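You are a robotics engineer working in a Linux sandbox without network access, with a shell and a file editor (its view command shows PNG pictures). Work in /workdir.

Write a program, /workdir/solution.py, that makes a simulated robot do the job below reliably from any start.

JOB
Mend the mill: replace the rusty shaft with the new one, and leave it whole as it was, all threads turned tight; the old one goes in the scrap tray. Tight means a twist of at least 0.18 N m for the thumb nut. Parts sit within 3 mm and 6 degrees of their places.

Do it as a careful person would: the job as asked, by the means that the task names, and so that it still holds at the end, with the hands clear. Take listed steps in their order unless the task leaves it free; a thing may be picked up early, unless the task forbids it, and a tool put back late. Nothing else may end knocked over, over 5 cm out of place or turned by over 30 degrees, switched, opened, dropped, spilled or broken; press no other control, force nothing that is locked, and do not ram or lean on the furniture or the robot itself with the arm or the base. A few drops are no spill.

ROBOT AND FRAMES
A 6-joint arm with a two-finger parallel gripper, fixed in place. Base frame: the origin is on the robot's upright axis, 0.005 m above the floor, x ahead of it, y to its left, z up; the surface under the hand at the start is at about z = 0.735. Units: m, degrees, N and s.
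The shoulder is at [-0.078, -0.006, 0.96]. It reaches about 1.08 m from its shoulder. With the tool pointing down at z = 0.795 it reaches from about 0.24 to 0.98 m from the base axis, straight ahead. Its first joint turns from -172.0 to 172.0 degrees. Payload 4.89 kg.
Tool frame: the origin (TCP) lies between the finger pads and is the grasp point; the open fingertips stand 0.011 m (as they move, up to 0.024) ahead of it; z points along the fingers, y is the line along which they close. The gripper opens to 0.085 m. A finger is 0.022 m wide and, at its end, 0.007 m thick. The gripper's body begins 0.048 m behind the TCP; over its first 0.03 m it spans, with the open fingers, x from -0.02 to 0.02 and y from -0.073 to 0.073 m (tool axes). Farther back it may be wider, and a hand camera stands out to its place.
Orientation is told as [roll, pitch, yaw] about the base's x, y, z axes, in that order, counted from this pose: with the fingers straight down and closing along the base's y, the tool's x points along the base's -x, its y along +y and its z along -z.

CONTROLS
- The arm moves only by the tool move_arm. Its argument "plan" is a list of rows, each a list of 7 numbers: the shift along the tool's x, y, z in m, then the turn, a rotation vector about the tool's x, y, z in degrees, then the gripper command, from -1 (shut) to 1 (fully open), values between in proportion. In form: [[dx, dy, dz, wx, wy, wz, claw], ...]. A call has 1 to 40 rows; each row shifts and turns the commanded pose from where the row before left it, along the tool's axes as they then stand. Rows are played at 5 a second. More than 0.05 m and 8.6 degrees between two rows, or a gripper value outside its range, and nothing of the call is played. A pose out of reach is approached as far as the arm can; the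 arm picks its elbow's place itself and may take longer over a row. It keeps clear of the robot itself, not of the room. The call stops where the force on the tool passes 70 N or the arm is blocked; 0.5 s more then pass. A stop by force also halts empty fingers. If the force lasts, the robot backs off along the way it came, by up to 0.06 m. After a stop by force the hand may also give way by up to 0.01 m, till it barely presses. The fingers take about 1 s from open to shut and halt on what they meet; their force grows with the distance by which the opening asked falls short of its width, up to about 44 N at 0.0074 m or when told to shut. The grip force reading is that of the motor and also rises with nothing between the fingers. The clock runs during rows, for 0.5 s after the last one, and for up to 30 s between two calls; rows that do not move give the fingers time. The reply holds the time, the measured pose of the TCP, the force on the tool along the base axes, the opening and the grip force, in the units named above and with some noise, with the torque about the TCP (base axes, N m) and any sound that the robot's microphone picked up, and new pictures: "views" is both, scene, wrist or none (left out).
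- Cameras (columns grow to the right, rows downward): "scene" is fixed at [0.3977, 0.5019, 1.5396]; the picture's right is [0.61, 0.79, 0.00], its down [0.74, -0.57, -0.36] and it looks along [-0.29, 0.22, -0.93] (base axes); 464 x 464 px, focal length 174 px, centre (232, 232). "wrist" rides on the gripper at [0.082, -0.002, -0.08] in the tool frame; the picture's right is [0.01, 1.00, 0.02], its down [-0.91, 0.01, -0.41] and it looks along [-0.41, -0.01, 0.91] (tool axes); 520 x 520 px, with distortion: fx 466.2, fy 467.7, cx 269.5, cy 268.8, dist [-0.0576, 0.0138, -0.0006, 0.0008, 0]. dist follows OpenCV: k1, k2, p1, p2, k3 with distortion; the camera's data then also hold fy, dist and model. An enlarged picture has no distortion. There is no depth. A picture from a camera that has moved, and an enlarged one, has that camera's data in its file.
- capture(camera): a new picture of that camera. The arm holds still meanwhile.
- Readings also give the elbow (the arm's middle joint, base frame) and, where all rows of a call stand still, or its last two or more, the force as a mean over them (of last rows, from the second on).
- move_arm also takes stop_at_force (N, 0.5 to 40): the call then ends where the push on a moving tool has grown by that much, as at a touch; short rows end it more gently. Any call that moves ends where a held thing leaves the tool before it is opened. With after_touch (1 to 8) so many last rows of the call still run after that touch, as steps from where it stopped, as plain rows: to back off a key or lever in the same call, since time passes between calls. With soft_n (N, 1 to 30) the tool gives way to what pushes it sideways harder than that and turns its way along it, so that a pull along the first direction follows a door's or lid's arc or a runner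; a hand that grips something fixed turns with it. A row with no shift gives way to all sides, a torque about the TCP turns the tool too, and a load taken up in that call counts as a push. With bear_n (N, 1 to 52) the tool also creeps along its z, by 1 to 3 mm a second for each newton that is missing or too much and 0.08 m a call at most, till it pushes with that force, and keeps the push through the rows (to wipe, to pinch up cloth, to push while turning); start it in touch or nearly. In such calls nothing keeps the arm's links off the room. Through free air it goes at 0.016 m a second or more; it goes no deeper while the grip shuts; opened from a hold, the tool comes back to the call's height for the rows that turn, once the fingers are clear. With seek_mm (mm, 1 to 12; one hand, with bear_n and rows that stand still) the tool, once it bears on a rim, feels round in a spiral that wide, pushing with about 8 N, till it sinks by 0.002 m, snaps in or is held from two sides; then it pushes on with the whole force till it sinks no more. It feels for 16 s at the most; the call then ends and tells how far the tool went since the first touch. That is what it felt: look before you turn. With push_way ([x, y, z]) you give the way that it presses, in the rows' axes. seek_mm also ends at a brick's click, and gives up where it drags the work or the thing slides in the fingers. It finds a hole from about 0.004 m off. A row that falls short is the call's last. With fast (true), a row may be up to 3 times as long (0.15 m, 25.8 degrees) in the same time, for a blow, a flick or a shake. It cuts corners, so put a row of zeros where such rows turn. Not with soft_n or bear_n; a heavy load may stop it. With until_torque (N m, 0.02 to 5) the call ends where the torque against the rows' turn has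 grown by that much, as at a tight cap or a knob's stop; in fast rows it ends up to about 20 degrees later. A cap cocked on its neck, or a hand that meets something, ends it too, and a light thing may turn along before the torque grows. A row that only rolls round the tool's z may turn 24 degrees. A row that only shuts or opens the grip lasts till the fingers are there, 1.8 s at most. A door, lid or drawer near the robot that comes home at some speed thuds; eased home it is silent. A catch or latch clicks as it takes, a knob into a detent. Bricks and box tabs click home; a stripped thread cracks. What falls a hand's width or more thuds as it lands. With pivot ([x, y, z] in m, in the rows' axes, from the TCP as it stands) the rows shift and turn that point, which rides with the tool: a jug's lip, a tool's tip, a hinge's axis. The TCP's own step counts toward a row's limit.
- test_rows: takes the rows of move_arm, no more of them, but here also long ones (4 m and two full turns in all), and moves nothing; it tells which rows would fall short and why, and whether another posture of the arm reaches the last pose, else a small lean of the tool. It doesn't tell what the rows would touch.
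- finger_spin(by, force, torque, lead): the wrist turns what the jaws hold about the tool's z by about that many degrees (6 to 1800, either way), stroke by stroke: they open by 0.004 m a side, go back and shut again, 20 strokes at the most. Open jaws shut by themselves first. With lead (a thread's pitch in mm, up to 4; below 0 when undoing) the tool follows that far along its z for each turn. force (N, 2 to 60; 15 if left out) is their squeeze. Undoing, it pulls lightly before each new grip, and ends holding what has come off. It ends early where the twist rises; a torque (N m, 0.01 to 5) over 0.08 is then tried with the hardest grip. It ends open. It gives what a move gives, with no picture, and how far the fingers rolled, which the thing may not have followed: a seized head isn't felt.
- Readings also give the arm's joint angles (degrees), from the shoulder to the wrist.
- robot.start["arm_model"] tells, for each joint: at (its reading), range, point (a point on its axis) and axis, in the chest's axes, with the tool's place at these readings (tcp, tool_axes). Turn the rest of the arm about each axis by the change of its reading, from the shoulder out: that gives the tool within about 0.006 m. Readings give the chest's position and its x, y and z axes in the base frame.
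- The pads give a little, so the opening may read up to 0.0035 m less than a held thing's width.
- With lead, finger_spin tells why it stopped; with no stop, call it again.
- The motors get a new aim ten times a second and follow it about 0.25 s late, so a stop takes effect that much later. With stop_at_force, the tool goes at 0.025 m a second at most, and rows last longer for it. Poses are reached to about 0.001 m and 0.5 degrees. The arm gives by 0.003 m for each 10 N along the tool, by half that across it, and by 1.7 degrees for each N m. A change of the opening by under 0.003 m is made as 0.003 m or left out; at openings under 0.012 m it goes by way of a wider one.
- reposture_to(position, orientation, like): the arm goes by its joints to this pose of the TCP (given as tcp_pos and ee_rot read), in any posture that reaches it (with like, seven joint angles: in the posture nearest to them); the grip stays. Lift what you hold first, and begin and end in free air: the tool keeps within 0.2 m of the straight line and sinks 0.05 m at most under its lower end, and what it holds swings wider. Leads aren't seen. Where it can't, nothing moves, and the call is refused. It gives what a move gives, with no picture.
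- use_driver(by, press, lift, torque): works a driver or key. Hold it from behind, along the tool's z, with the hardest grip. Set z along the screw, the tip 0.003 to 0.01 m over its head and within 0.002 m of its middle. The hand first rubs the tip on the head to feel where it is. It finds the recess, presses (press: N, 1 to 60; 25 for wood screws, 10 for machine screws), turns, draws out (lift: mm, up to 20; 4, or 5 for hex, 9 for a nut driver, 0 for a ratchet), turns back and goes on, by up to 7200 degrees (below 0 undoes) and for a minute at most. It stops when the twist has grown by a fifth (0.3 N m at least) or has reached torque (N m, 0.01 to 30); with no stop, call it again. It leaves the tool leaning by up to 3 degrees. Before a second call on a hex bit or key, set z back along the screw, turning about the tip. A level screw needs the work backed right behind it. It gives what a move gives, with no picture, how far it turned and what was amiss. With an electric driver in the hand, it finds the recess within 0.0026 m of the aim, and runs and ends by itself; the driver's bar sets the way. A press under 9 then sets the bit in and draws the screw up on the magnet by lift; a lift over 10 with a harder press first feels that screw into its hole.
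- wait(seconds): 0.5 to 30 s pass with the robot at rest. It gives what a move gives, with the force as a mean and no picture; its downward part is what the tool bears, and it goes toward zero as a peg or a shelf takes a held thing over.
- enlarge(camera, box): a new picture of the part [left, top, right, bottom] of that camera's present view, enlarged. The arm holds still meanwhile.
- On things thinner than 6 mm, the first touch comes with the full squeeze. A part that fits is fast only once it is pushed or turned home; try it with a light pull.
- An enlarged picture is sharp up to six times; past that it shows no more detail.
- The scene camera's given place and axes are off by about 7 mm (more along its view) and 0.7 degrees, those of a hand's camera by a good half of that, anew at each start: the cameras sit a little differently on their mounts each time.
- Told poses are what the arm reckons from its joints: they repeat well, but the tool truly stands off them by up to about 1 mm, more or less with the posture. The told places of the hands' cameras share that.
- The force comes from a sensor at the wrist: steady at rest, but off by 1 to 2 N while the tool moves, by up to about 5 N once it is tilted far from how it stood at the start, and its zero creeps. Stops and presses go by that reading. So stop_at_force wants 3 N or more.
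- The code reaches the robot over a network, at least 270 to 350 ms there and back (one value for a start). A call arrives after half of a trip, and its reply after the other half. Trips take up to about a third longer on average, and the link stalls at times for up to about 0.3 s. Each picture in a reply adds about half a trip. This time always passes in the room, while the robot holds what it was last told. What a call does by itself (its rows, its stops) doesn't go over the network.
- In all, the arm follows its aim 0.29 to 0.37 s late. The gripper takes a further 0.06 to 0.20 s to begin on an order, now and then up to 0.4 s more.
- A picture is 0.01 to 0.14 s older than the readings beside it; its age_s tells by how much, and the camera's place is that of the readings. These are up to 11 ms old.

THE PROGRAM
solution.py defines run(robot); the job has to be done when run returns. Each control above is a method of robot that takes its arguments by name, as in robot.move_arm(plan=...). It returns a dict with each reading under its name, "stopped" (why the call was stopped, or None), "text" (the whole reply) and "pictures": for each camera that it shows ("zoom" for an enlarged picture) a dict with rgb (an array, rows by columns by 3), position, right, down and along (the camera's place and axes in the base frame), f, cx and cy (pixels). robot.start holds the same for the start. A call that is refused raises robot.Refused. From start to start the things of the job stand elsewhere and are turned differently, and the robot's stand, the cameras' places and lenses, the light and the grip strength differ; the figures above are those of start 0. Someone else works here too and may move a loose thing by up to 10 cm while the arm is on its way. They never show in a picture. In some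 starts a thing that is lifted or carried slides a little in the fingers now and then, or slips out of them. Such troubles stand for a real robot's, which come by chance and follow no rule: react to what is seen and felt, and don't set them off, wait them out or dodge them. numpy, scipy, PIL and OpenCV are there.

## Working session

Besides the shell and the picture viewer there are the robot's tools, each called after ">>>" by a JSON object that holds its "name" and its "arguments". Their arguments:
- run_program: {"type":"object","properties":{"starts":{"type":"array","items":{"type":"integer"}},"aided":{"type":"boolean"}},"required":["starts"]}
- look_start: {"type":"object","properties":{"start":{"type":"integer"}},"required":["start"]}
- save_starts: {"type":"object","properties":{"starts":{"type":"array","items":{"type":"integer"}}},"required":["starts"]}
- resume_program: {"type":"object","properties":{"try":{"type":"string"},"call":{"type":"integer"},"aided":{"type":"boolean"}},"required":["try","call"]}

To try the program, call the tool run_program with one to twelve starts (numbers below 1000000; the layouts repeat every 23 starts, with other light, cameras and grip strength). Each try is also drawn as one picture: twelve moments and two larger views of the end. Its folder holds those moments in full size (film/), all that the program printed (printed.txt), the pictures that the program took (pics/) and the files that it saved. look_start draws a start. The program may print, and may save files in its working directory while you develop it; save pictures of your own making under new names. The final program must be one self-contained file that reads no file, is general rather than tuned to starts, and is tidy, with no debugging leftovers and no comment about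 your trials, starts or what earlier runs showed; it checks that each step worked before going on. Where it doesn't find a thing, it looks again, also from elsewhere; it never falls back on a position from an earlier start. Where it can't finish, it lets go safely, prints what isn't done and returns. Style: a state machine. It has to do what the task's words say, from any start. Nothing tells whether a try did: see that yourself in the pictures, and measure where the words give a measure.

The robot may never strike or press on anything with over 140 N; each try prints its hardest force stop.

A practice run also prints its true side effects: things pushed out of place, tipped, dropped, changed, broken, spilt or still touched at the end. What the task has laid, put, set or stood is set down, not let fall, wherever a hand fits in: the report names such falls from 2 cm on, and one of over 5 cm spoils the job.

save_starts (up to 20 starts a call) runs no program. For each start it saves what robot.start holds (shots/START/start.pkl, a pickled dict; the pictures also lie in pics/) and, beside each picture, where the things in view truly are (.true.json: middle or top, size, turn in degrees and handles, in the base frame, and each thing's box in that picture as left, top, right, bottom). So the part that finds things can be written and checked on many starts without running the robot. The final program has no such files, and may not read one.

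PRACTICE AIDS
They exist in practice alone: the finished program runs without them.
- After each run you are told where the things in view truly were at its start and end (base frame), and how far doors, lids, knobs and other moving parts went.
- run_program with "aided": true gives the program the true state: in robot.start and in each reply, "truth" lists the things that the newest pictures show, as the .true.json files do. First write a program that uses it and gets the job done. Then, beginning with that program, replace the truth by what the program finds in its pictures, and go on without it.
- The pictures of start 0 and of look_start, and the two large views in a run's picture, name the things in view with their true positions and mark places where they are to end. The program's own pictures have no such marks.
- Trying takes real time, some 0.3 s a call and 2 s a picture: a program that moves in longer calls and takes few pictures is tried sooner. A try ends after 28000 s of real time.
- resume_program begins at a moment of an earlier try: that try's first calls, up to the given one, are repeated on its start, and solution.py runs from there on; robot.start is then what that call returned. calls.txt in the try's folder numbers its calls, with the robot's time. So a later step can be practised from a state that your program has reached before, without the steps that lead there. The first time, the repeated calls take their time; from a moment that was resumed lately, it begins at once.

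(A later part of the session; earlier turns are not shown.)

View /tmp/all_scene.png

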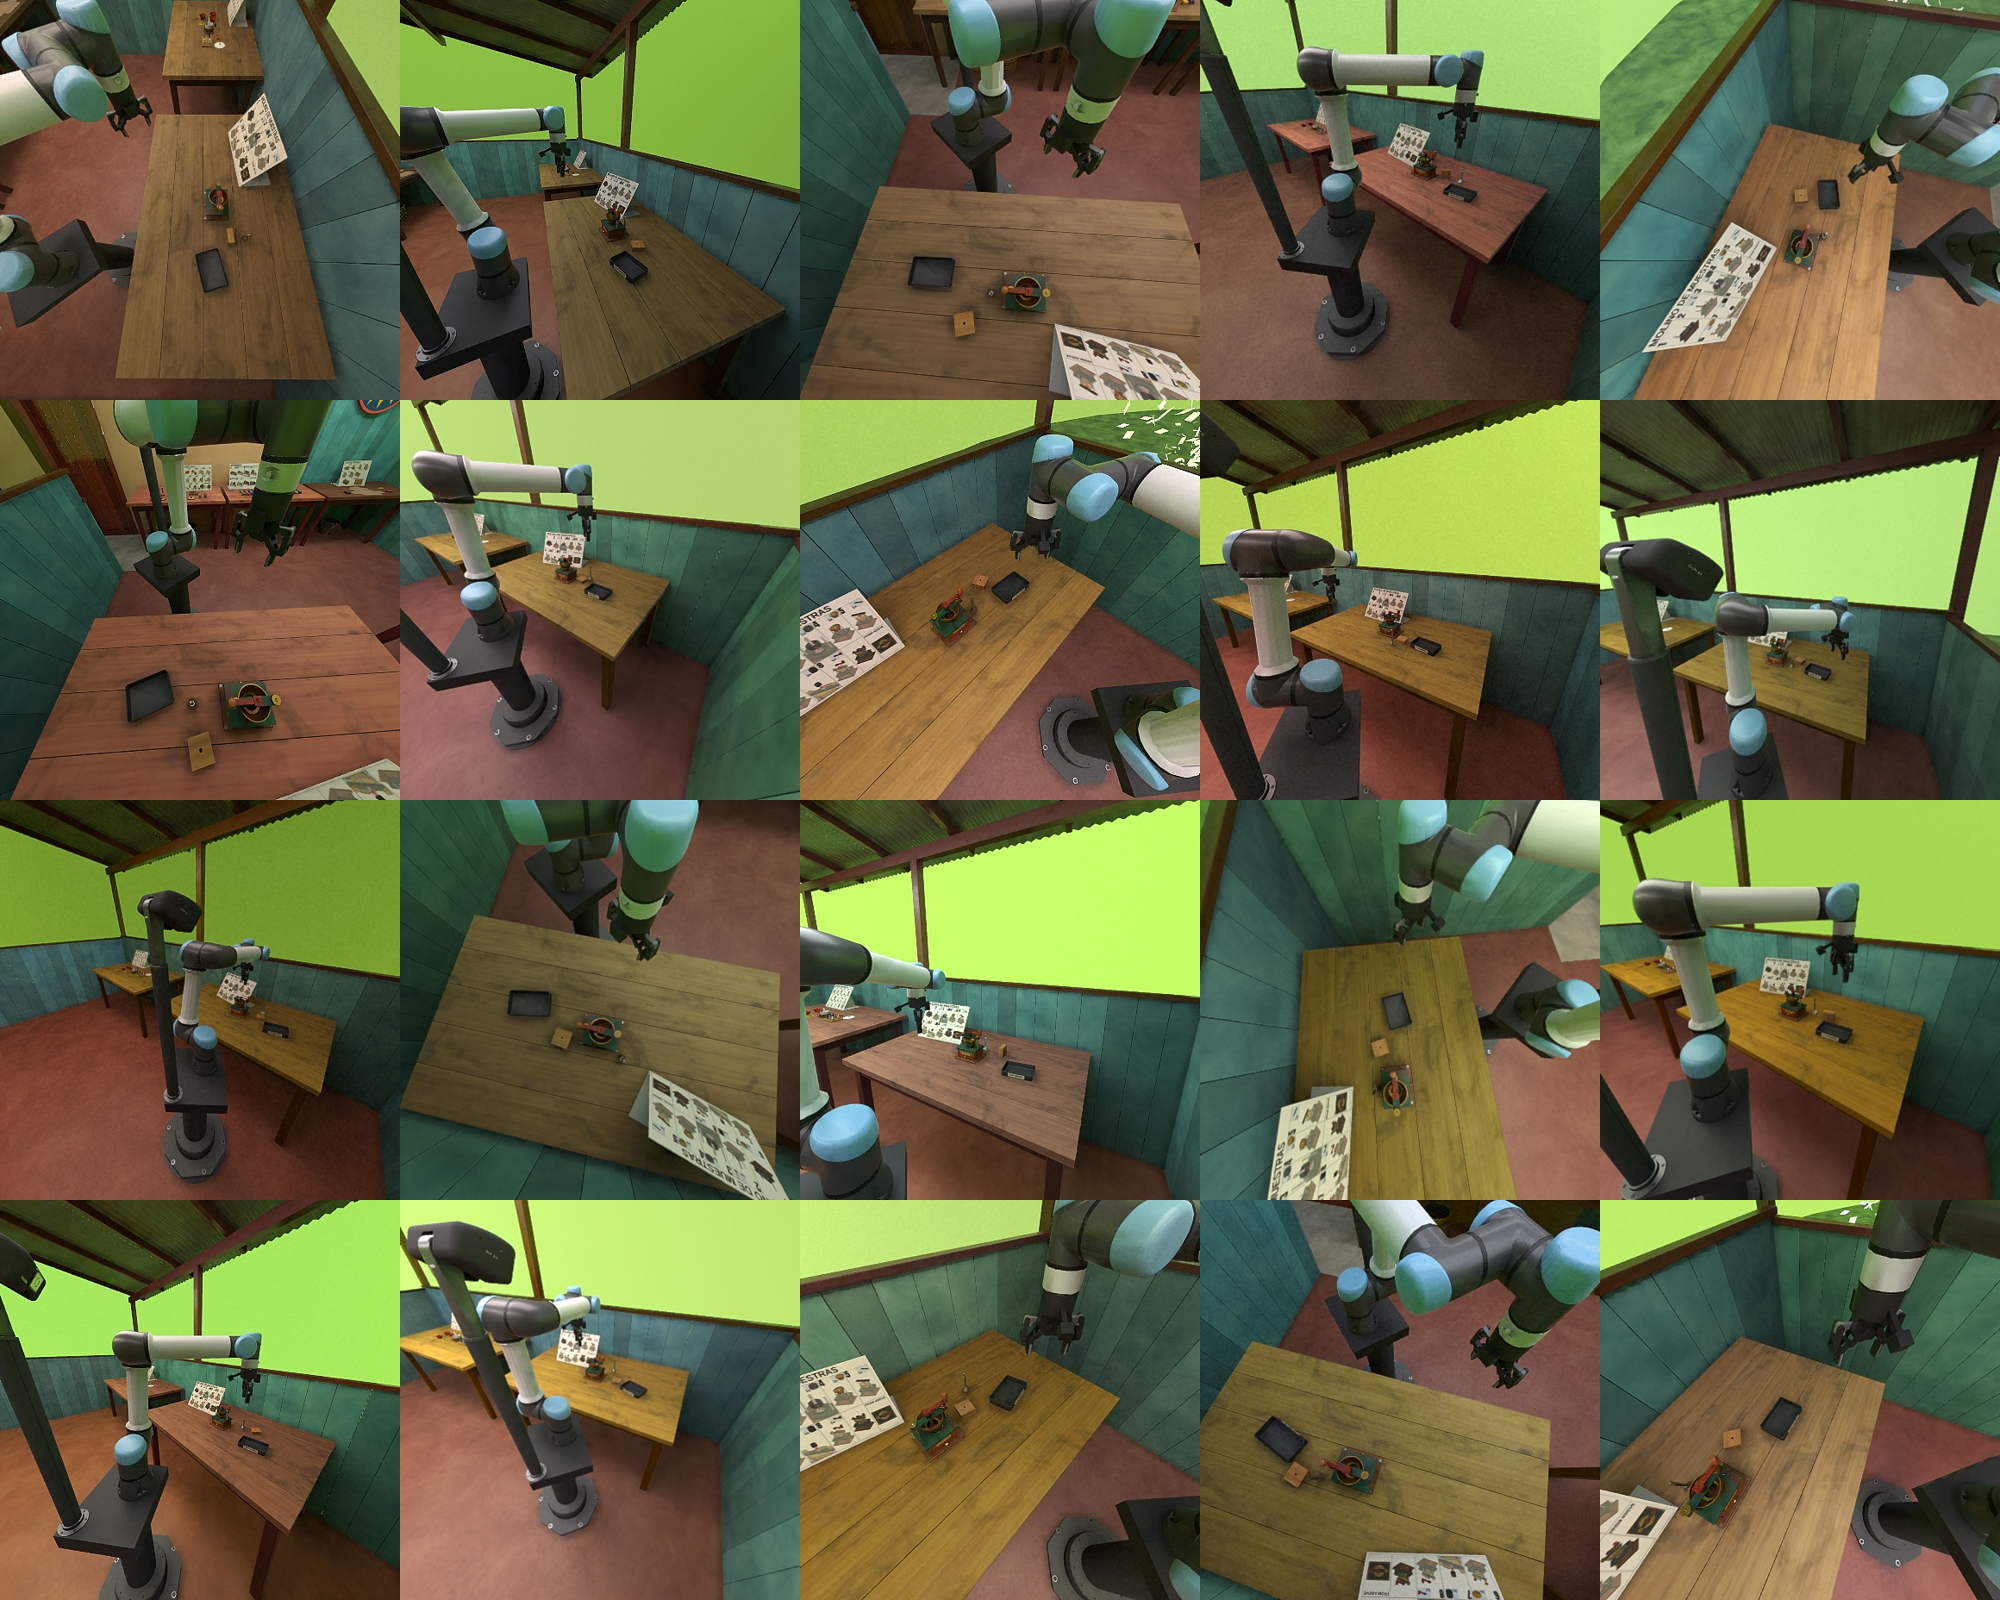

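```bash
mkdir -p /workdir/dev && cd /workdir && cat > dev/base.py <<'E'
import numpy as np, cv2, json, pickle
from scipy.spatial.transform import Rotation as Rot
R0=np.diag([-1.,1.,-1.])
def rpy(r,p,y): return Rot.from_euler('xyz',[r,p,y],degrees=True).as_matrix()@R0
def down(y): return rpy(0,0,y)
def Rz(a): return Rot.from_euler('z',a,degrees=True).as_matrix()
class Arm:
    def __init__(s,robot):
        s.r=robot; s.last=robot.start; s.sync(); s.claw=float(np.clip(s.last['gripper_width']/0.085*2-1,-1,1))
    def sync(s):
        s.p=np.array(s.last['tcp_pos']); s.R=rpy(*s.last['ee_rot'])
    def rows(s,p,R,step=0.045,turn=8.0,p0=None,Ra=None):
        p0=s.p if p0 is None else p0; Ra=s.R if Ra is None else Ra
        rv=Rot.from_matrix(Ra.T@R).as_rotvec(degrees=True)
        n=max(1,int(np.ceil(max(np.linalg.norm(p-p0)/step,np.linalg.norm(rv)/turn))))
        out=[];Rc=Ra
        for i in range(n):
            out.append([*(Rc.T@(p-p0)/n),*(rv/n),s.claw]); Rc=Rc@Rot.from_rotvec(rv/n,degrees=True).as_matrix()
        return [[float(v) for v in r] for r in out]
    def go(s,p=None,R=None,step=0.045,turn=8.0,**k):
        p=s.p if p is None else np.array(p,float); R=s.R if R is None else R
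        rows=s.rows(p,R,step,turn)
        for i in range(0,len(rows),40):
            s.last=s.r.move_arm(plan=rows[i:i+40],**k)
            if s.last['stopped']:
                print('stopped',s.last['stopped']); s.sync(); return s.last
        s.p,s.R=p,R
        return s.last
    def grip(s,w):
        s.claw=float(np.clip(w/0.085*2-1,-1,1))
        s.last=s.r.move_arm(plan=[[0,0,0,0,0,0,s.claw]]); return s.last
    def look(s,target,dist,yaw,pitch):
        """pitch: tool's lean (deg) so that the camera looks more level"""
        R=Rz(yaw)@rpy(0,-pitch,0)
        c=np.array([0.082,-0.002,-0.08]); a=np.array([-0.41,-0.01,0.91])
        p=np.array(target)-R@(c+a*dist)
        return p,R
def brief(r): return {k:v for k,v in r.items() if k not in('pictures','text','truth','arm_model','chest position','chest axes','elbow')}
E
cat > dev/e1.py <<'E'
def run(robot):
    a=Arm(robot)
    print(robot.start['truth'])
    m=np.array([0.242,0.732,0.86]); yaw=-38
    ex=Rz(yaw)[:,0]; ey=Rz(yaw)[:,1]
    robot.enlarge(camera='scene',box=[250,100,350,215])
    def shot(t,d,y,pi):
        p,R=a.look(t,d,y,pi)
        a.go([a.p[0],a.p[1],max(a.p[2],1.08)])
        a.go([p[0],p[1],max(p[2],1.08)],R)
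        r=a.go(p,R,views='wrist'); print(p,brief(r)); print(r.get('truth'))
    shot(m-0.25*ex+0.22*ey+[0,0,0.03],0.48,yaw+90,35)
    for b in ([60,100,270,310],[250,100,460,310],[60,230,270,440],[250,230,460,440]):
        robot.enlarge(camera='wrist',box=b)
    shot(m,0.33,yaw+90,-24)
    robot.enlarge(camera='wrist',box=[130,130,410,410])
    shot(m,0.3,yaw+90,15)
    robot.enlarge(camera='wrist',box=[120,120,420,420])
    shot(m,0.3,yaw+90,55)
    robot.enlarge(camera='wrist',box=[120,120,420,420])
    shot(m,0.3,yaw+20,40)
    robot.enlarge(camera='wrist',box=[120,120,420,420])
    shot([0.465,0.733,0.79],0.3,yaw+110,30)
    robot.enlarge(camera='wrist',box=[150,150,390,390])
    shot([0.47,0.51,0.74],0.35,yaw+90,15)
E
cat dev/base.py dev/e1.py > solution.py
```

```text
(no output)
```

>>> {"name": "run_program", "arguments": {"starts": [0], "aided": true}}

```text
start 0: the program ran to its end; ended at 43 s after 31 calls; force stops 0; side effects: none; picture: runs/003_start0/film.png
truly, at the start (base frame, m): new shaft middle [0.465, 0.733, 0.794], turned -84.0 degrees; ring burr middle [0.242, 0.732, 0.82], turned -38.0 degrees; brass hopper middle [0.242, 0.732, 0.848], turned -38.0 degrees; bridge bar middle [0.242, 0.732, 0.876], turned -38.0 degrees; mill crank middle [0.273, 0.708, 0.92], turned -38.0 degrees; thumb nut middle [0.198, 0.766, 0.887], turned 176.0 degrees; rusty shaft middle [0.242, 0.732, 0.856], turned -38.0 degrees; scrap tray top [0.47, 0.51, 0.738], turned -23.0 degrees
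truly, at the end (base frame, m): new shaft middle [0.465, 0.733, 0.794], turned -84.0 degrees; brass hopper middle [0.242, 0.732, 0.848], turned -38.0 degrees; bridge bar middle [0.242, 0.732, 0.876], turned -38.0 degrees; mill crank middle [0.273, 0.708, 0.92], turned -38.0 degrees; thumb nut middle [0.198, 0.766, 0.887], turned 176.0 degrees; scrap tray top [0.47, 0.51, 0.738], turned -23.0 degrees; scrap tray middle [0.47, 0.51, 0.753], turned -23.0 degrees; wooden block middle [0.41, 0.674, 0.769], turned -33.0 degrees
0.708, 0.92], 'size': [0.095, 0.023, 0.044], 'yaw': -38.0, 'tilt': 3, 'foot_top_z': [0.896, 0.944]}, {'name': 'thumb nut', 'centre': [0.198, 0.766, 0.887], 'size': [0.025, 0.024, 0.014], 'yaw': 176.0, 'tilt': 0, 'foot_top_z': [0.88, 0.894]}, {'name': 'thumb nut', 'centre': [0.286, 0.698, 0.888], 'size': [0.025, 0.024, 0.014], 'yaw': 113.0, 'tilt': 0, 'foot_top_z': [0.881, 0.895]}, {'name': 'rusty shaft', 'centre': [0.242, 0.732, 0.856], 'size': [0.037, 0.037, 0.118], 'yaw': -38.0, 'tilt': 1, 'foot_top_z': [0.797, 0.915]}, {'name': 'scrap tray', 'top': [0.47, 0.51, 0.738], 'size': [0.154, 0.102], 'yaw': -23.0}, {'name': 'wooden block', 'centre': [0.41, 0.674, 0.769], 'size': [0.068, 0.068, 0.029], 'yaw': -33.0, 'tilt': 90, 'foot_top_z': [0.735, 0.803]}, {'name': 'grounds box', 'centre': [0.233, 0.721, 0.769], 'size': [0.101, 0.103, 0.045], 'yaw': -38.0, 'tilt': 0, 'foot_top_z': [0.746, 0.791]}, {'name': 'scrap tray', 'centre': [0.47, 0.51, 0.753], 'size': [0.168, 0.117, 0.036], 'yaw': -23.0, 'tilt': 0, 'foot_top_z': [0.735, 0.771]}]
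[0.39108915 0.4179322  0.95445594] {'stopped': None, 'time_s': 42.4, 'tcp_pos': [0.349, 0.462, 0.9173], 'ee_rot': [0.1, -29.3, 52.0], 'wrist_force': [0.3, 0.8, 1.6], 'torque': [-0.16, 0.08, 0.08], 'gripper_width': 0.0851, 'grasp_force': 0.1, 'joint angles': [41.3, 8.9, 0.0, 131.0, 168.8, 84.7, -9.3], "joints allow a turn about the tool's z of": [180.0, -160.0]}
[{'name': 'new shaft', 'centre': [0.465, 0.733, 0.794], 'size': [0.037, 0.037, 0.118], 'yaw': -84.0, 'tilt': 0, 'foot_top_z': [0.735, 0.853]}, {'name': 'brass hopper', 'centre': [0.242, 0.732, 0.848], 'size': [0.09, 0.087, 0.047], 'yaw': -38.0, 'tilt': 0, 'foot_top_z': [0.824, 0.871]}, {'name': 'bridge bar', 'centre': [0.242, 0.732, 0.876], 'size': [0.136, 0.023, 0.009], 'yaw': -38.0, 'tilt': 0, 'foot_top_z': [0.871, 0.88]}, {'name': 'mill crank', 'centre': [0.273, 0.708, 0.92], 'size': [0.095, 0.023, 0.044], 'yaw': -38.0, 'tilt': 3, 'foot_top_z': [0.896, 0.944]}, {'name': 'thumb nut', 'centre': [0.198, 0.766, 0.887], 'size': [0.025, 0.024, 0.014], 'yaw': 176.0, 'tilt': 0, 'foot_top_z': [0.88, 0.894]}, {'name': 'scrap tray', 'top': [0.47, 0.51, 0.738], 'size': [0.154, 0.102], 'yaw': -23.0}, {'name': 'scrap tray', 'centre': [0.47, 0.51, 0.753], 'size': [0.168, 0.117, 0.036], 'yaw': -23.0, 'tilt': 0, 'foot_top_z': [0.735, 0.771]}, {'name': 'wooden block', 'centre': [0.41, 0.674, 0.769], 'size': [0.068, 0.068, 0.029], 'yaw': -33.0, 'tilt': 90, 'foot_top_z': [0.735, 0.803]}]
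```

```bash
cd /workdir/runs/003_start0 && ls . pics film && cat calls.txt && grep -v "^\[{" printed.txt | cut -c1-600
```

```text
.:
calls.txt
film
film.png
pics
printed.txt
solution.py

film:
00_0s.png
01_5s.png
02_5s.png
03_11s.png
04_16s.png
05_23s.png
06_23s.png
07_28s.png
08_35s.png
09_41s.png
10_41s.png
11_43s.png

pics:
000_scene.json
000_scene.png
000_wrist.json
000_wrist.png
001_zoom.json
001_zoom.png
004_wrist.json
004_wrist.png
006_zoom.json
006_zoom.png
007_zoom.json
007_zoom.png
008_zoom.json
008_zoom.png
009_zoom.json
009_zoom.png
013_wrist.json
013_wrist.png
014_zoom.json
014_zoom.png
018_wrist.json
018_wrist.png
019_zoom.json
019_zoom.png
022_wrist.json
022_wrist.png
024_zoom.json
024_zoom.png
028_wrist.json
028_wrist.png
029_zoom.json
029_zoom.png
033_wrist.json
033_wrist.png
034_zoom.json
034_zoom.png
038_wrist.json
038_wrist.png
1 0.2 s enlarge
2 1.5 s move_arm
3 4.1 s move_arm
4 5.2 s move_arm
5 5.7 s enlarge
6 6.1 s enlarge
7 6.6 s enlarge
8 7.2 s enlarge
9 8.4 s move_arm
10 10.8 s move_arm
11 11.9 s move_arm
12 12.4 s enlarge
13 13.7 s move_arm
14 15.9 s move_arm
15 17.1 s move_arm
16 17.5 s enlarge
17 18.8 s move_arm
18 20.8 s move_arm
19 22.6 s move_arm
20 23.0 s enlarge
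21 25.0 s move_arm
22 27.7 s move_arm
23 29.3 s move_arm
24 29.7 s enlarge
25 31.4 s move_arm
26 34.7 s move_arm
27 36.5 s move_arm
28 36.9 s enlarge
29 38.8 s move_arm
30 40.8 s move_arm
31 42.4 s move_arm
[-0.00880801  0.82809273  1.11642687] {'stopped': None, 'time_s': 5.2, 'tcp_pos': [-0.0085, 0.8279, 1.1169], 'ee_rot': [-0.2, -35.0, 52.1], 'wrist_force': [0.1, 0.5, 1.1], 'mean force': [0.03, 0.52, 1.24], 'torque': [-0.08, 0.04, 0.09], 'gripper_width': 0.0851, 'grasp_force': 0.1, 'joint angles': [91.6, 35.2, 0.0, 60.5, 123.9, 111.6, 34.2], "joints allow a turn about the tool's z of": [140.0, -210.0]}
[0.26301155 0.76750219 1.08293313] {'stopped': None, 'time_s': 11.9, 'tcp_pos': [0.1981, 0.7815, 1.0911], 'ee_rot': [0.0, 9.5, 52.0], 'wrist_force': [0.1, 0.6, 0.0], 'mean force': [0.13, 0.7, 0.05], 'torque': [-0.1, 0.02, -0.02], 'gripper_width': 0.0851, 'grasp_force': 0.0, 'joint angles': [69.4, 59.5, 0.0, 4.8, 55.2, 87.1, 17.1], "joints allow a turn about the tool's z of": [150.0, -190.0]}
[0.18292436 0.66450798 1.0358121 ] {'stopped': None, 'time_s': 17.1, 'tcp_pos': [0.1279, 0.691, 1.0139], 'ee_rot': [0.1, -29.1, 52.0], 'wrist_force': [-0.5, 0.4, 1.0], 'torque': [-0.07, -0.02, 0.05], 'gripper_width': 0.0851, 'grasp_force': 0.1, 'joint angles': [77.4, 19.9, 0.0, 97.3, 144.0, 101.9, 22.5], "joints allow a turn about the tool's z of": [150.0, -190.0]}
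[0.12624783 0.59196533 0.93711502] {'stopped': None, 'time_s': 22.6, 'tcp_pos': [0.0873, 0.6395, 0.8948], 'ee_rot': [0.2, -69.3, 51.6], 'wrist_force': [-0.4, 0.9, 2.6], 'torque': [-0.26, 0.17, 0.06], 'gripper_width': 0.0851, 'grasp_force': 0.1, 'joint angles': [87.3, 44.4, 0.0, 118.4, 227.8, 122.9, 14.2], "joints allow a turn about the tool's z of": [160.0, -190.0]}
[0.09568829 0.78479687 0.98149229] {'stopped': None, 'time_s': 29.3, 'tcp_pos': [0.0476, 0.8205, 0.971], 'ee_rot': [18.8, -43.6, -30.6], 'wrist_force': [-1.2, 0.0, 1.1], 'torque': [0.02, -0.08, 0.02], 'gripper_width': 0.0851, 'grasp_force': 0.1, 'joint angles': [93.7, 56.7, 0.0, 39.4, 87.7, 136.1, 120.3], "joints allow a turn about the tool's z of": [50.0, -290.0]}
[0.4194523  0.60899893 0.9366429 ] {'stopped': None, 'time_s': 36.5, 'tcp_pos': [0.377, 0.6522, 0.9425], 'ee_rot': [-6.6, -43.6, 76.0], 'wrist_force': [0.2, 0.9, 1.4], 'torque': [-0.19, 0.07, 0.14], 'gripper_width': 0.0851, 'grasp_force': 0.1, 'joint angles': [49.5, 28.0, 0.0, 108.9, 179.6, 78.3, -19.3], "joints allow a turn about the tool's z of": [190.0, -150.0]}
[0.39108915 0.4179322  0.95445594] {'stopped': None, 'time_s': 42.4, 'tcp_pos': [0.349, 0.462, 0.9173], 'ee_rot': [0.1, -29.3, 52.0], 'wrist_force': [0.3, 0.8, 1.6], 'torque': [-0.16, 0.08, 0.08], 'gripper_width': 0.0851, 'grasp_force': 0.1, 'joint angles': [41.3, 8.9, 0.0, 131.0, 168.8, 84.7, -9.3], "joints allow a turn about the tool's z of": [180.0, -160.0]}
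```

View /workdir/runs/003_start0/film.png

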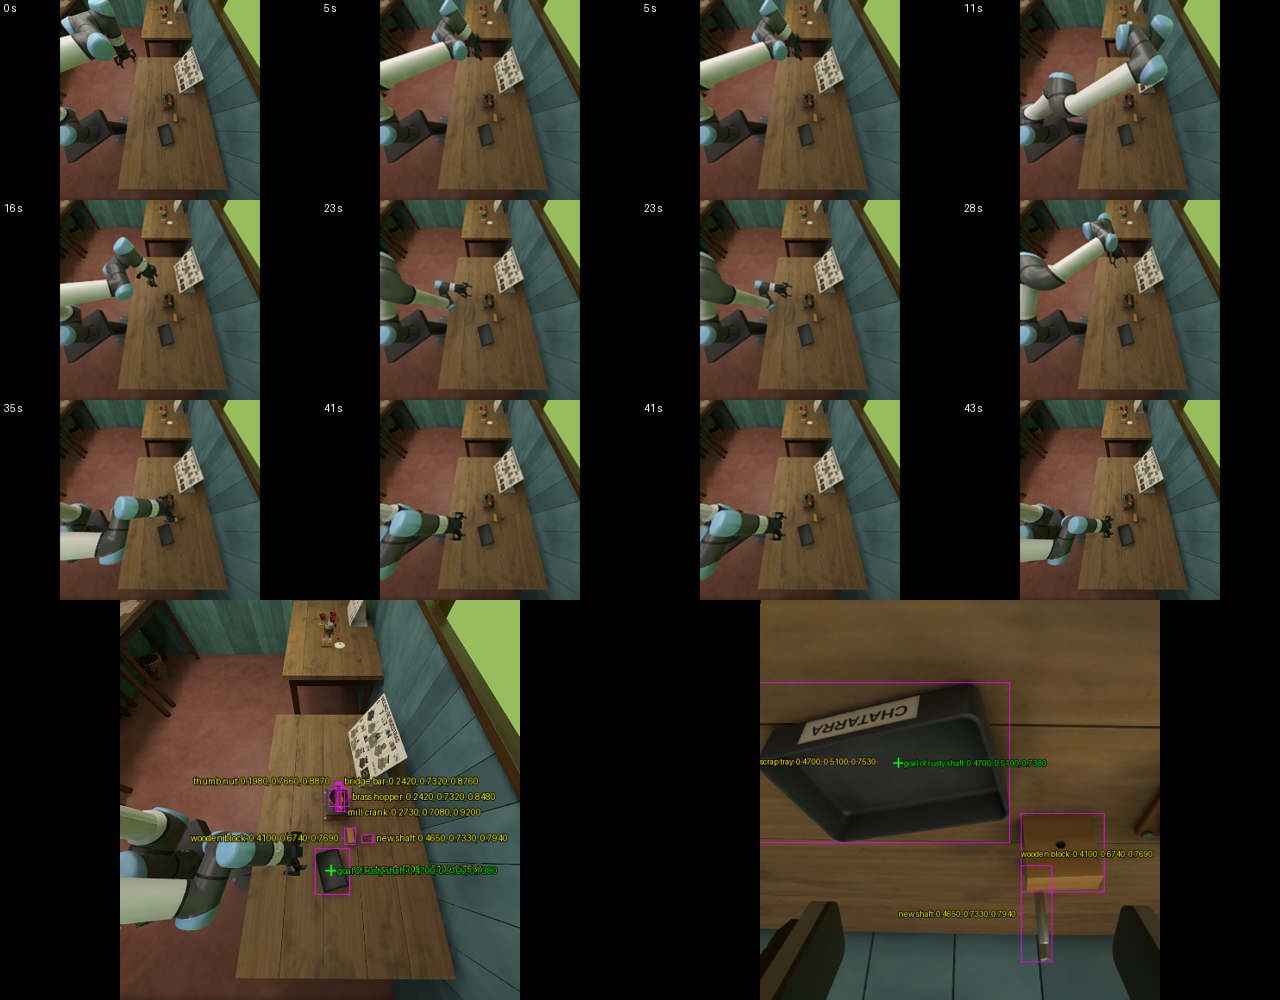

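```bash
cd /workdir && cat > dev/m.py <<'E'
import sys
from PIL import Image, ImageDraw
# usage: m.py out cols size [r] files...
out=sys.argv[1]; cols=int(sys.argv[2]); sz=int(sys.argv[3]); fs=sys.argv[4:]
rot=False
if fs[0]=='r': rot=True; fs=fs[1:]
W=Image.new('RGB',(cols*sz,((len(fs)+cols-1)//cols)*sz))
for i,f in enumerate(fs):
    im=Image.open(f).convert('RGB')
    if rot: im=im.rotate(180)
    k=sz/max(im.size); im=im.resize((int(im.size[0]*k),int(im.size[1]*k)),Image.LANCZOS)
    ImageDraw.Draw(im).text((3,3),f.replace('runs/','').replace('/pics','')[-32:],fill=(255,255,0))
    W.paste(im,((i%cols)*sz,(i//cols)*sz))
W.save(out)
E
P=runs/003_start0/pics; python3 dev/m.py /tmp/m.png 3 520 r $P/004_wrist.png $P/00[6-9]_zoom.png $P/001_zoom.png;  python3 dev/m.py /tmp/m2.png 3 520 r $P/0{13,18,22,28,33}_wrist.png $P/014_zoom.png; cat $P/014_zoom.json; python3 -c "
from PIL import Image; print(Image.open('$P/014_zoom.png').size)"
```

```text
{"position": [0.1581, 0.7266, 1.1847], "right": [-0.7936, 0.6082, -0.0156], "down": [0.5848, 0.7697, 0.2558], "along": [0.1675, 0.1938, -0.9666], "f": 856.6, "cx": 259.3, "cy": 257.4, "age_s": 0.031}(520, 520)
```

View /tmp/m.png

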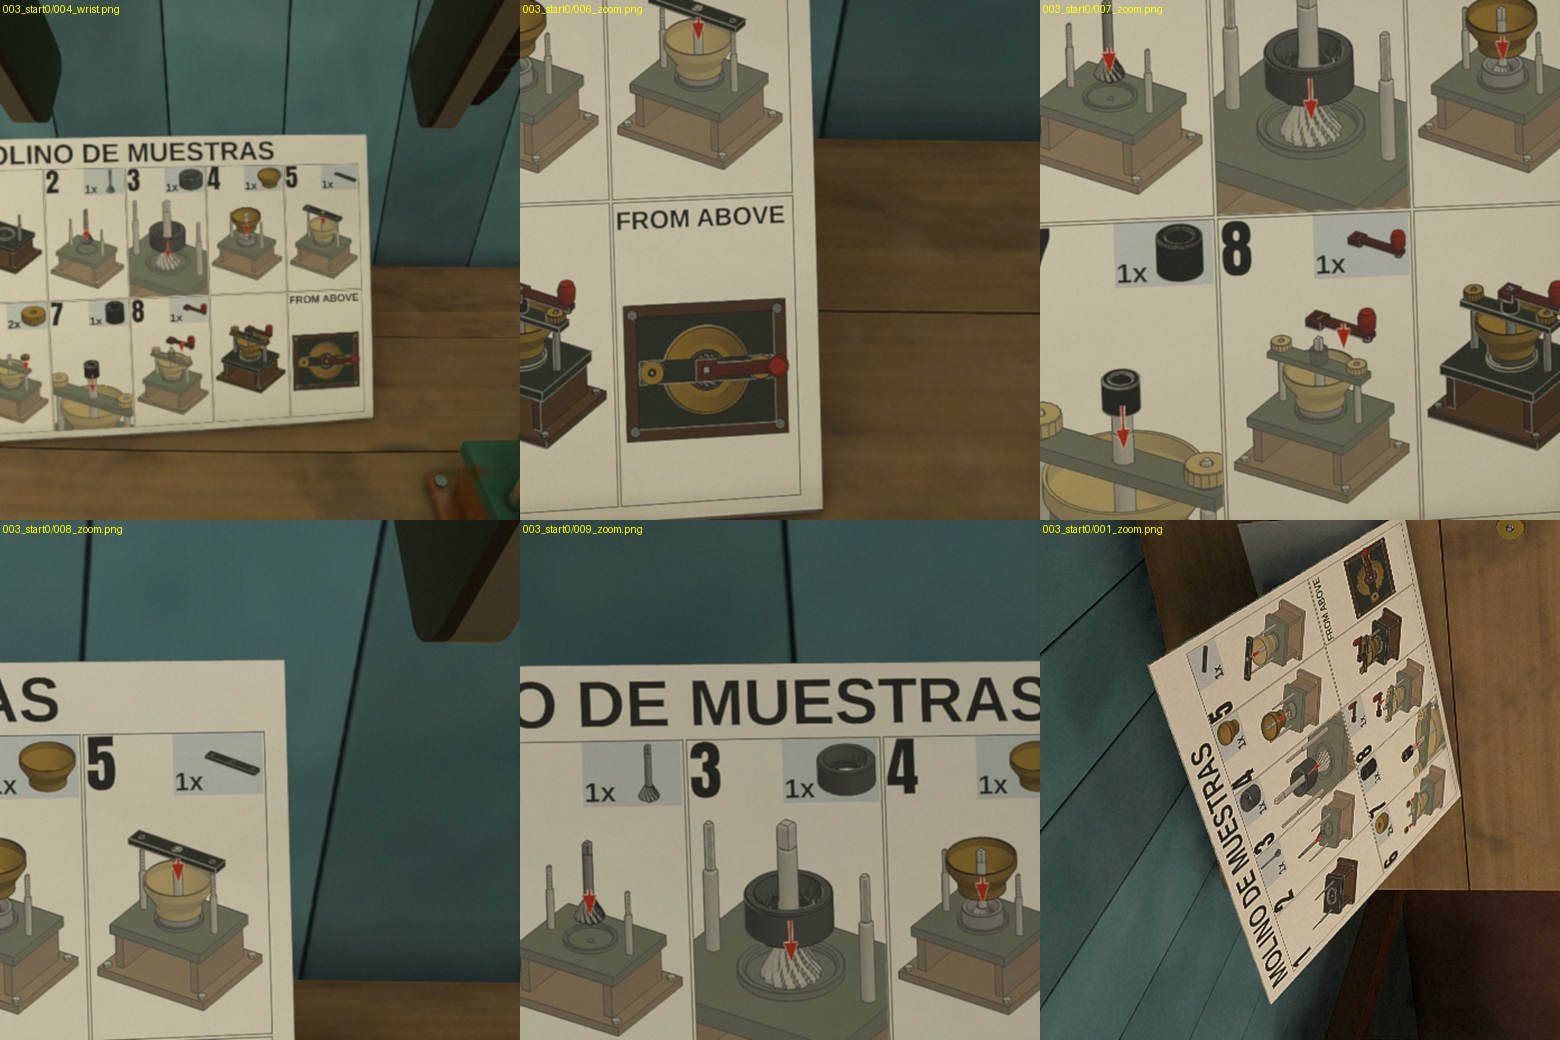

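View /tmp/m2.png

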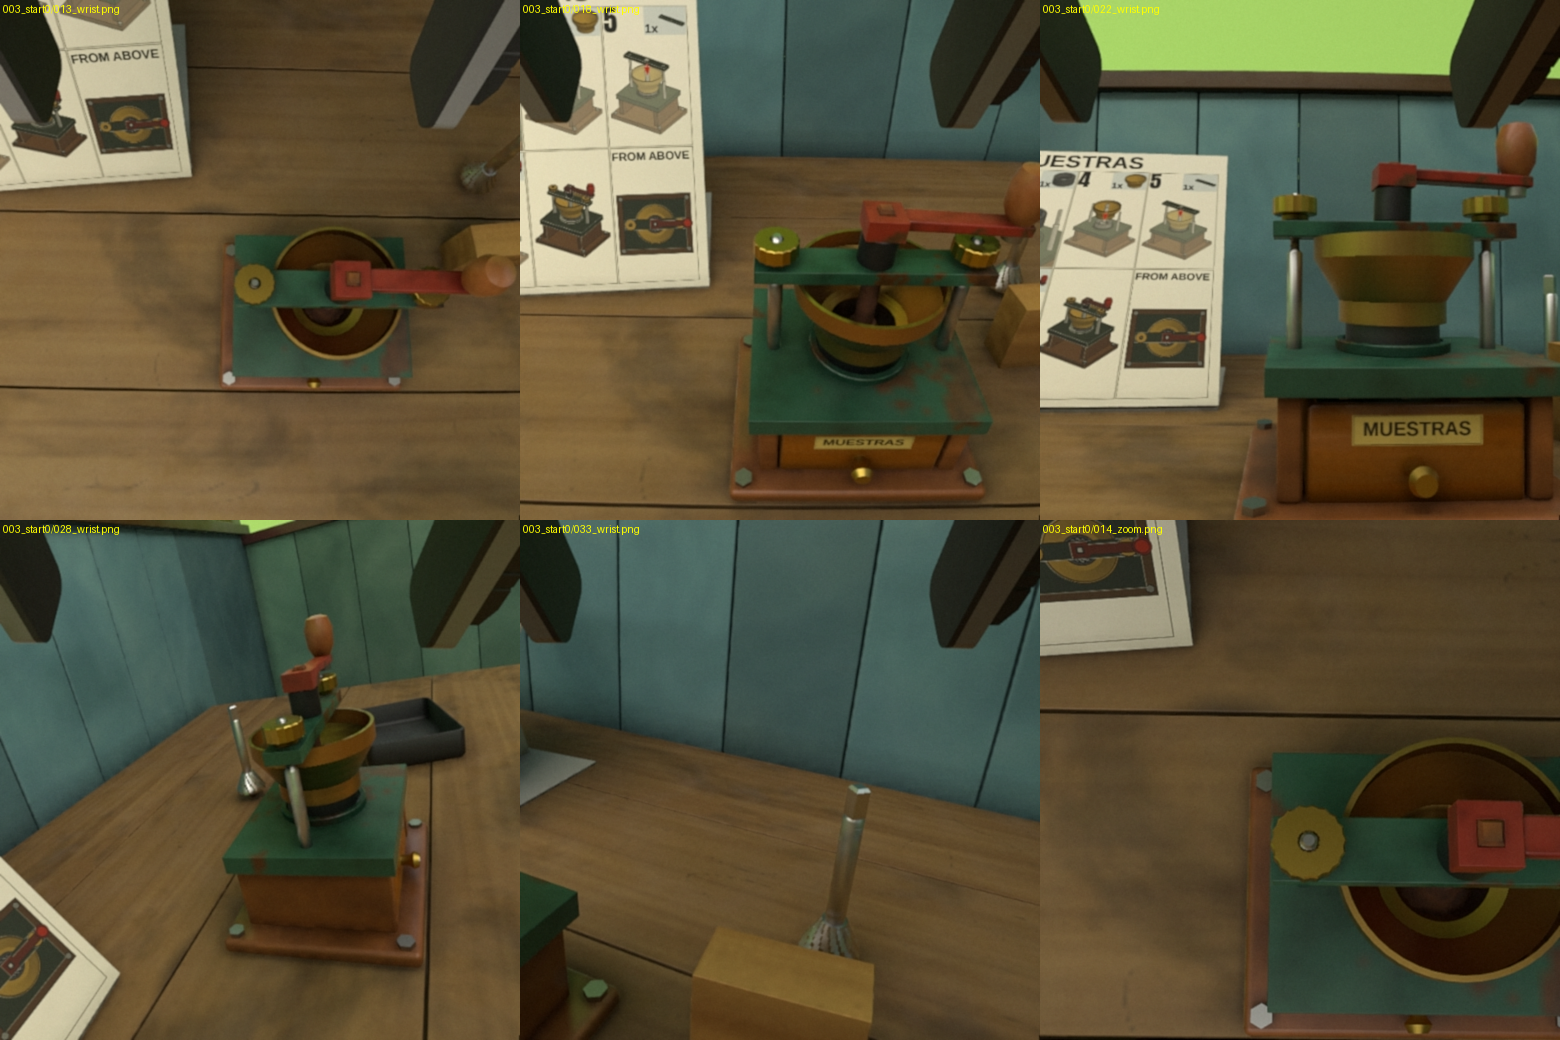

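```bash
cd /workdir && cat > dev/base.py <<'E'
import numpy as np, cv2, json, pickle, os
from scipy.spatial.transform import Rotation as Rot
np.set_printoptions(precision=4,suppress=True,linewidth=200)
R0=np.diag([-1.,1.,-1.])
def rpy(r,p,y): return Rot.from_euler('xyz',[r,p,y],degrees=True).as_matrix()@R0
def down(y,lean=0): return rpy(0,-lean,y)
def Rz(a): return Rot.from_euler('z',a,degrees=True).as_matrix()
def tip(w): return 0.011+np.sqrt(0.05715**2-(w/2-0.0055)**2)-0.04355-0.0004
Z=np.array([0,0,1.])
def brief(r):
    s=' '.join(f"{k}={v}" for k,v in r.items() if k not in('pictures','text','truth','arm_model','chest position','chest axes','elbow','joint angles',"joints allow a turn about the tool's z of") and v is not None)
    return s.replace('gripper_width','w').replace('grasp_force','gf').replace('wrist_force','F').replace(', ',',')
def tr(r,*names):
    for t in r.get('truth') or []:
        if any(n in t['name'] for n in names) and 'centre' in t: print('    T',t['name'],t['centre'],t['yaw'],t['tilt'],t['foot_top_z'])
class Arm:
    def __init__(s,robot,claw=1.0):
        s.r=robot; s.last=robot.start; s.claw=claw
    @property
    def p(s): return np.array(s.last['tcp_pos'])
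    @property
    def R(s): return rpy(*s.last['ee_rot'])
    def rows(s,p,R,step=0.045,turn=8.0):
        p0=s.p; Ra=s.R
        rv=Rot.from_matrix(Ra.T@R).as_rotvec(degrees=True)
        n=max(1,int(np.ceil(max(np.linalg.norm(p-p0)/step,np.linalg.norm(rv)/turn))))
        out=[];Rc=Ra
        for i in range(n):
            out.append([*(Rc.T@(p-p0)/n),*(rv/n),s.claw]); Rc=Rc@Rot.from_rotvec(rv/n,degrees=True).as_matrix()
        return [[float(v) for v in r] for r in out]
    def go(s,p=None,R=None,step=0.045,turn=8.0,still=0,**k):
        p=s.p if p is None else np.array(p,float); R=s.R if R is None else R
        rows=s.rows(p,R,step,turn)+[[0,0,0,0,0,0,s.claw]]*still
        for i in range(0,len(rows),40):
            s.last=s.r.move_arm(plan=rows[i:i+40],**k)
            if s.last['stopped']:
                print('stopped',s.last['stopped']); break
        return s.last
    def exact(s,p,R,**k):
        s.go(p,R,still=2); return s.go(p,R,still=2,**k)
    def grip(s,w,**k):
        s.claw=float(np.clip(w/0.085*2-1,-1,1))
        s.last=s.r.move_arm(plan=[[0,0,0,0,0,0,s.claw]]*3,**k); return s.last
    def call(s,name,**k):
        s.last=getattr(s.r,name)(**k); return s.last
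    def lookpose(s,target,dist,yaw,lean):
        R=down(yaw,lean)
        c=np.array([0.082,-0.002,-0.08]); a=np.array([-0.41,-0.01,0.91])
        return np.array(target)-R@(c+a*dist),R
    def over(s,p,R,z=1.02,**k):
        if s.p[2]<z-0.002: s.go([s.p[0],s.p[1],z])
        s.go([p[0],p[1],max(z,p[2])],R)
        return s.go(p,R,still=2,**k)
    def shot(s,t,d,y,lean,z=1.02):
        p,R=s.lookpose(t,d,y,lean); r=s.over(p,R,z,views='wrist'); print('shot',p,brief(r)); return r
E
cat > dev/e2.py <<'E'
def run(robot):
    a=Arm(robot)
    m=np.array([0.242,0.732,0.0]); yaw=-38
    ex=Rz(yaw)[:,0]; ey=Rz(yaw)[:,1]; R=down(yaw)
    for y,l,d in [(52,0,.24),(-38,0,.24),(142,0,.24),(52,30,.25),(52,60,.25),(0,25,.25),(100,25,.25)]:
        a.shot(m+0.87*Z,d,y,l)
    p=m+0.98*Z
    a.over(p,R); print(p-a.p,brief(a.last))
    for i in range(3):
        a.go(p,R); print(p-a.p,brief(a.last))
    for i in range(3):
        a.call('move_arm',plan=[[0.0002,0,0,0,0,0,1]]); print(p-a.p)
    # crank
    a.grip(0.04); print(brief(a.last))
    g=m+0.028*ex+(0.902+tip(.012))*Z
    a.exact(g,R,views='wrist'); a.grip(0,views='wrist'); print('crank',brief(a.last)); tr(a.last,'crank','rusty')
    a.go(g+0.03*Z,R,step=0.004,still=3,views='wrist'); print(brief(a.last)); tr(a.last,'crank','rusty')
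    q=m-0.15*ey+0.12*ex+0.80*Z
    a.over(q,R,0.98); print(brief(a.last))
    a.go(q-0.06*Z,R,step=0.002,stop_at_force=4); print(a.last['text'])
    a.grip(0.04,views='wrist'); print(brief(a.last)); tr(a.last,'crank')
    a.go(a.p+0.07*Z,views='wrist'); tr(a.last,'crank')
    # collar
    g=m+(0.885+tip(.021))*Z
    a.over(g+0.05*Z,R,0.96,views='wrist'); a.exact(g,R); a.grip(0,views='wrist'); print('collar',brief(a.last)); tr(a.last,'collar','rusty')
    a.go(g+0.05*Z,R,step=0.006,still=3,views='wrist'); print(brief(a.last)); tr(a.last,'collar','rusty')
    q=m-0.15*ey+0.03*ex+0.79*Z
    a.over(q,R,0.96); a.go(q-0.06*Z,R,step=0.002,stop_at_force=4); print(brief(a.last))
    a.grip(0.04); a.go(a.p+0.05*Z,views='wrist'); tr(a.last,'collar')
    # nut
    g=np.array([0.198,0.766,0.884+tip(.024)])
    R=down(yaw+90)
    a.over(g+0.05*Z,R,0.96,views='wrist'); a.exact(g,R,views='wrist')
    a.call('finger_spin',by=-360,lead=-1.0,force=30); print(a.last['text']); tr(robot.capture(camera='wrist'),'nut')
E
cat dev/base.py dev/e2.py > solution.py
```

```text
(no output)
```

>>> {"name": "run_program", "arguments": {"starts": [0], "aided": true}}

```text
start 0: the program ran to its end; ended at 157 s after 58 calls; force stops 0; side effects: the hand isn't clear of mill shaft old; picture: runs/004_start0/film.png
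truly, at the start (base frame, m): new shaft middle [0.465, 0.733, 0.794], turned -84.0 degrees; ring burr middle [0.242, 0.732, 0.82], turned -38.0 degrees; brass hopper middle [0.242, 0.732, 0.848], turned -38.0 degrees; bridge bar middle [0.242, 0.732, 0.876], turned -38.0 degrees; mill crank middle [0.273, 0.708, 0.92], turned -38.0 degrees; thumb nut middle [0.198, 0.766, 0.887], turned 176.0 degrees; rusty shaft middle [0.242, 0.732, 0.856], turned -38.0 degrees; scrap tray top [0.47, 0.51, 0.738], turned -23.0 degrees
truly, at the end (base frame, m): new shaft middle [0.465, 0.733, 0.794], turned -84.0 degrees; ring burr middle [0.242, 0.732, 0.82], turned -38.0 degrees; brass hopper middle [0.242, 0.732, 0.848], turned -38.0 degrees; bridge bar middle [0.242, 0.732, 0.876], turned -38.0 degrees; mill crank middle [0.251, 0.535, 0.757], turned -38.0 degrees; thumb nut middle [0.198, 0.766, 0.888], turned 176.0 degrees; rusty shaft middle [0.242, 0.732, 0.856], turned -38.0 degrees; scrap tray top [0.47, 0.51, 0.738], turned -23.0 degrees; grounds box middle [0.233, 0.721, 0.769], turned -38.0 degrees; wooden block middle [0.41, 0.674, 0.769], turned -33.0 degrees; leaflet middle [0.115, 1.102, 0.864], turned -33.0 degrees; scrap tray middle [0.47, 0.51, 0.753], turned -23.0 degrees
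: [0.0, 0.2, -38.1]
wrist_force: [0.2, 0.7, 0.3]
torque: [-0.1, 0.01, 0.01]
gripper_width: 0.0137
grasp_force: 43.9
joint angles: [57.6, 31.5, 0.0, 112.1, 143.6, 89.8, 95.7]
elbow: [0.173, 0.1908, 1.322]
joints allow a turn about the tool's z of: [80.0, -270.0]
chest position: [-0.0, 0.0001, 0.9601]
chest axes: [[1.0, 0.0, 0.0], [0.0, 1.0, 0.0], [0.0, 0.0, 1.0]]
stopped in row 20: the force on the tool changed by as much as was asked; the commanded pose now lies on the row's line, as far along as the tool got
time_s=78.8 tcp_pos=[0.2433,0.5406,0.7647] ee_rot=[0.0,0.2,-38.1] F=[0.0,1.0,0.1] mean force=[0.03,0.88,0.05] torque=[-0.15,0.0,0.02] w=0.0395 gf=0.0
    T mill crank [0.251, 0.535, 0.757] -38.0 0 [0.735, 0.779]
    T mill crank [0.251, 0.535, 0.757] -38.0 0 [0.735, 0.779]
collar time_s=91.1 tcp_pos=[0.2418,0.7322,0.9098] ee_rot=[-0.1,0.1,-37.6] F=[0.4,0.8,0.7] mean force=[0.31,0.89,0.78] torque=[-0.11,0.06,0.0] w=0.0213 gf=43.5
    T spacer collar [0.243, 0.732, 0.89] -39.0 0 [0.88, 0.899]
    T rusty shaft [0.242, 0.732, 0.856] -38.0 0 [0.797, 0.915]
time_s=94.5 tcp_pos=[0.2419,0.7325,0.9587] ee_rot=[-0.1,0.1,-38.1] F=[0.1,0.6,-0.3] mean force=[0.11,0.6,-0.21] torque=[-0.08,0.02,-0.01] w=0.0213 gf=44.2
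    T spacer collar [0.243, 0.732, 0.939] -39.0 0 [0.929, 0.948]
    T rusty shaft [0.242, 0.732, 0.856] -38.0 0 [0.797, 0.915]
stopped stopped in row 16: the force on the tool changed by as much as was asked; the commanded pose now lies on the row's line, as far along as the tool got
stopped=stopped in row 16: the force on the tool changed by as much as was asked; the commanded pose now lies on the row's line,as far along as the tool got time_s=102.4 tcp_pos=[0.1724,0.5957,0.7647] ee_rot=[-0.2,0.1,-38.1] F=[0.3,0.7,0.7] torque=[-0.09,0.05,0.0] w=0.0213 gf=43.5 stopped in row 16=the force on the tool changed by as much as was asked; the commanded pose now lies on the row's line,as far along as the tool got
    T spacer collar [0.173, 0.595, 0.745] -40.0 0 [0.735, 0.754]
time_s: 156.2
tcp_pos: [0.1978, 0.7654, 0.9096]
ee_rot: [-0.4, -0.2, 52.2]
wrist_force: [0.3, 0.4, -0.2]
mean force: [0.54, 0.46, -0.07]
torque: [-0.05, 0.05, 0.01]
gripper_width: 0.0375
grasp_force: 0.0
joint angles: [70.0, 43.5, 0.0, 63.9, 107.4, 90.4, 17.8]
elbow: [0.1528, 0.2771, 1.269]
chest position: [-0.0, 0.0001, 0.9601]
chest axes: [[1.0, 0.0, 0.0], [0.0, 1.0, 0.0], [0.0, 0.0, 1.0]]
fingers rolled: -360.0
strokes: 4
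    T thumb nut [0.198, 0.766, 0.888] 176.0 0 [0.881, 0.895]
```

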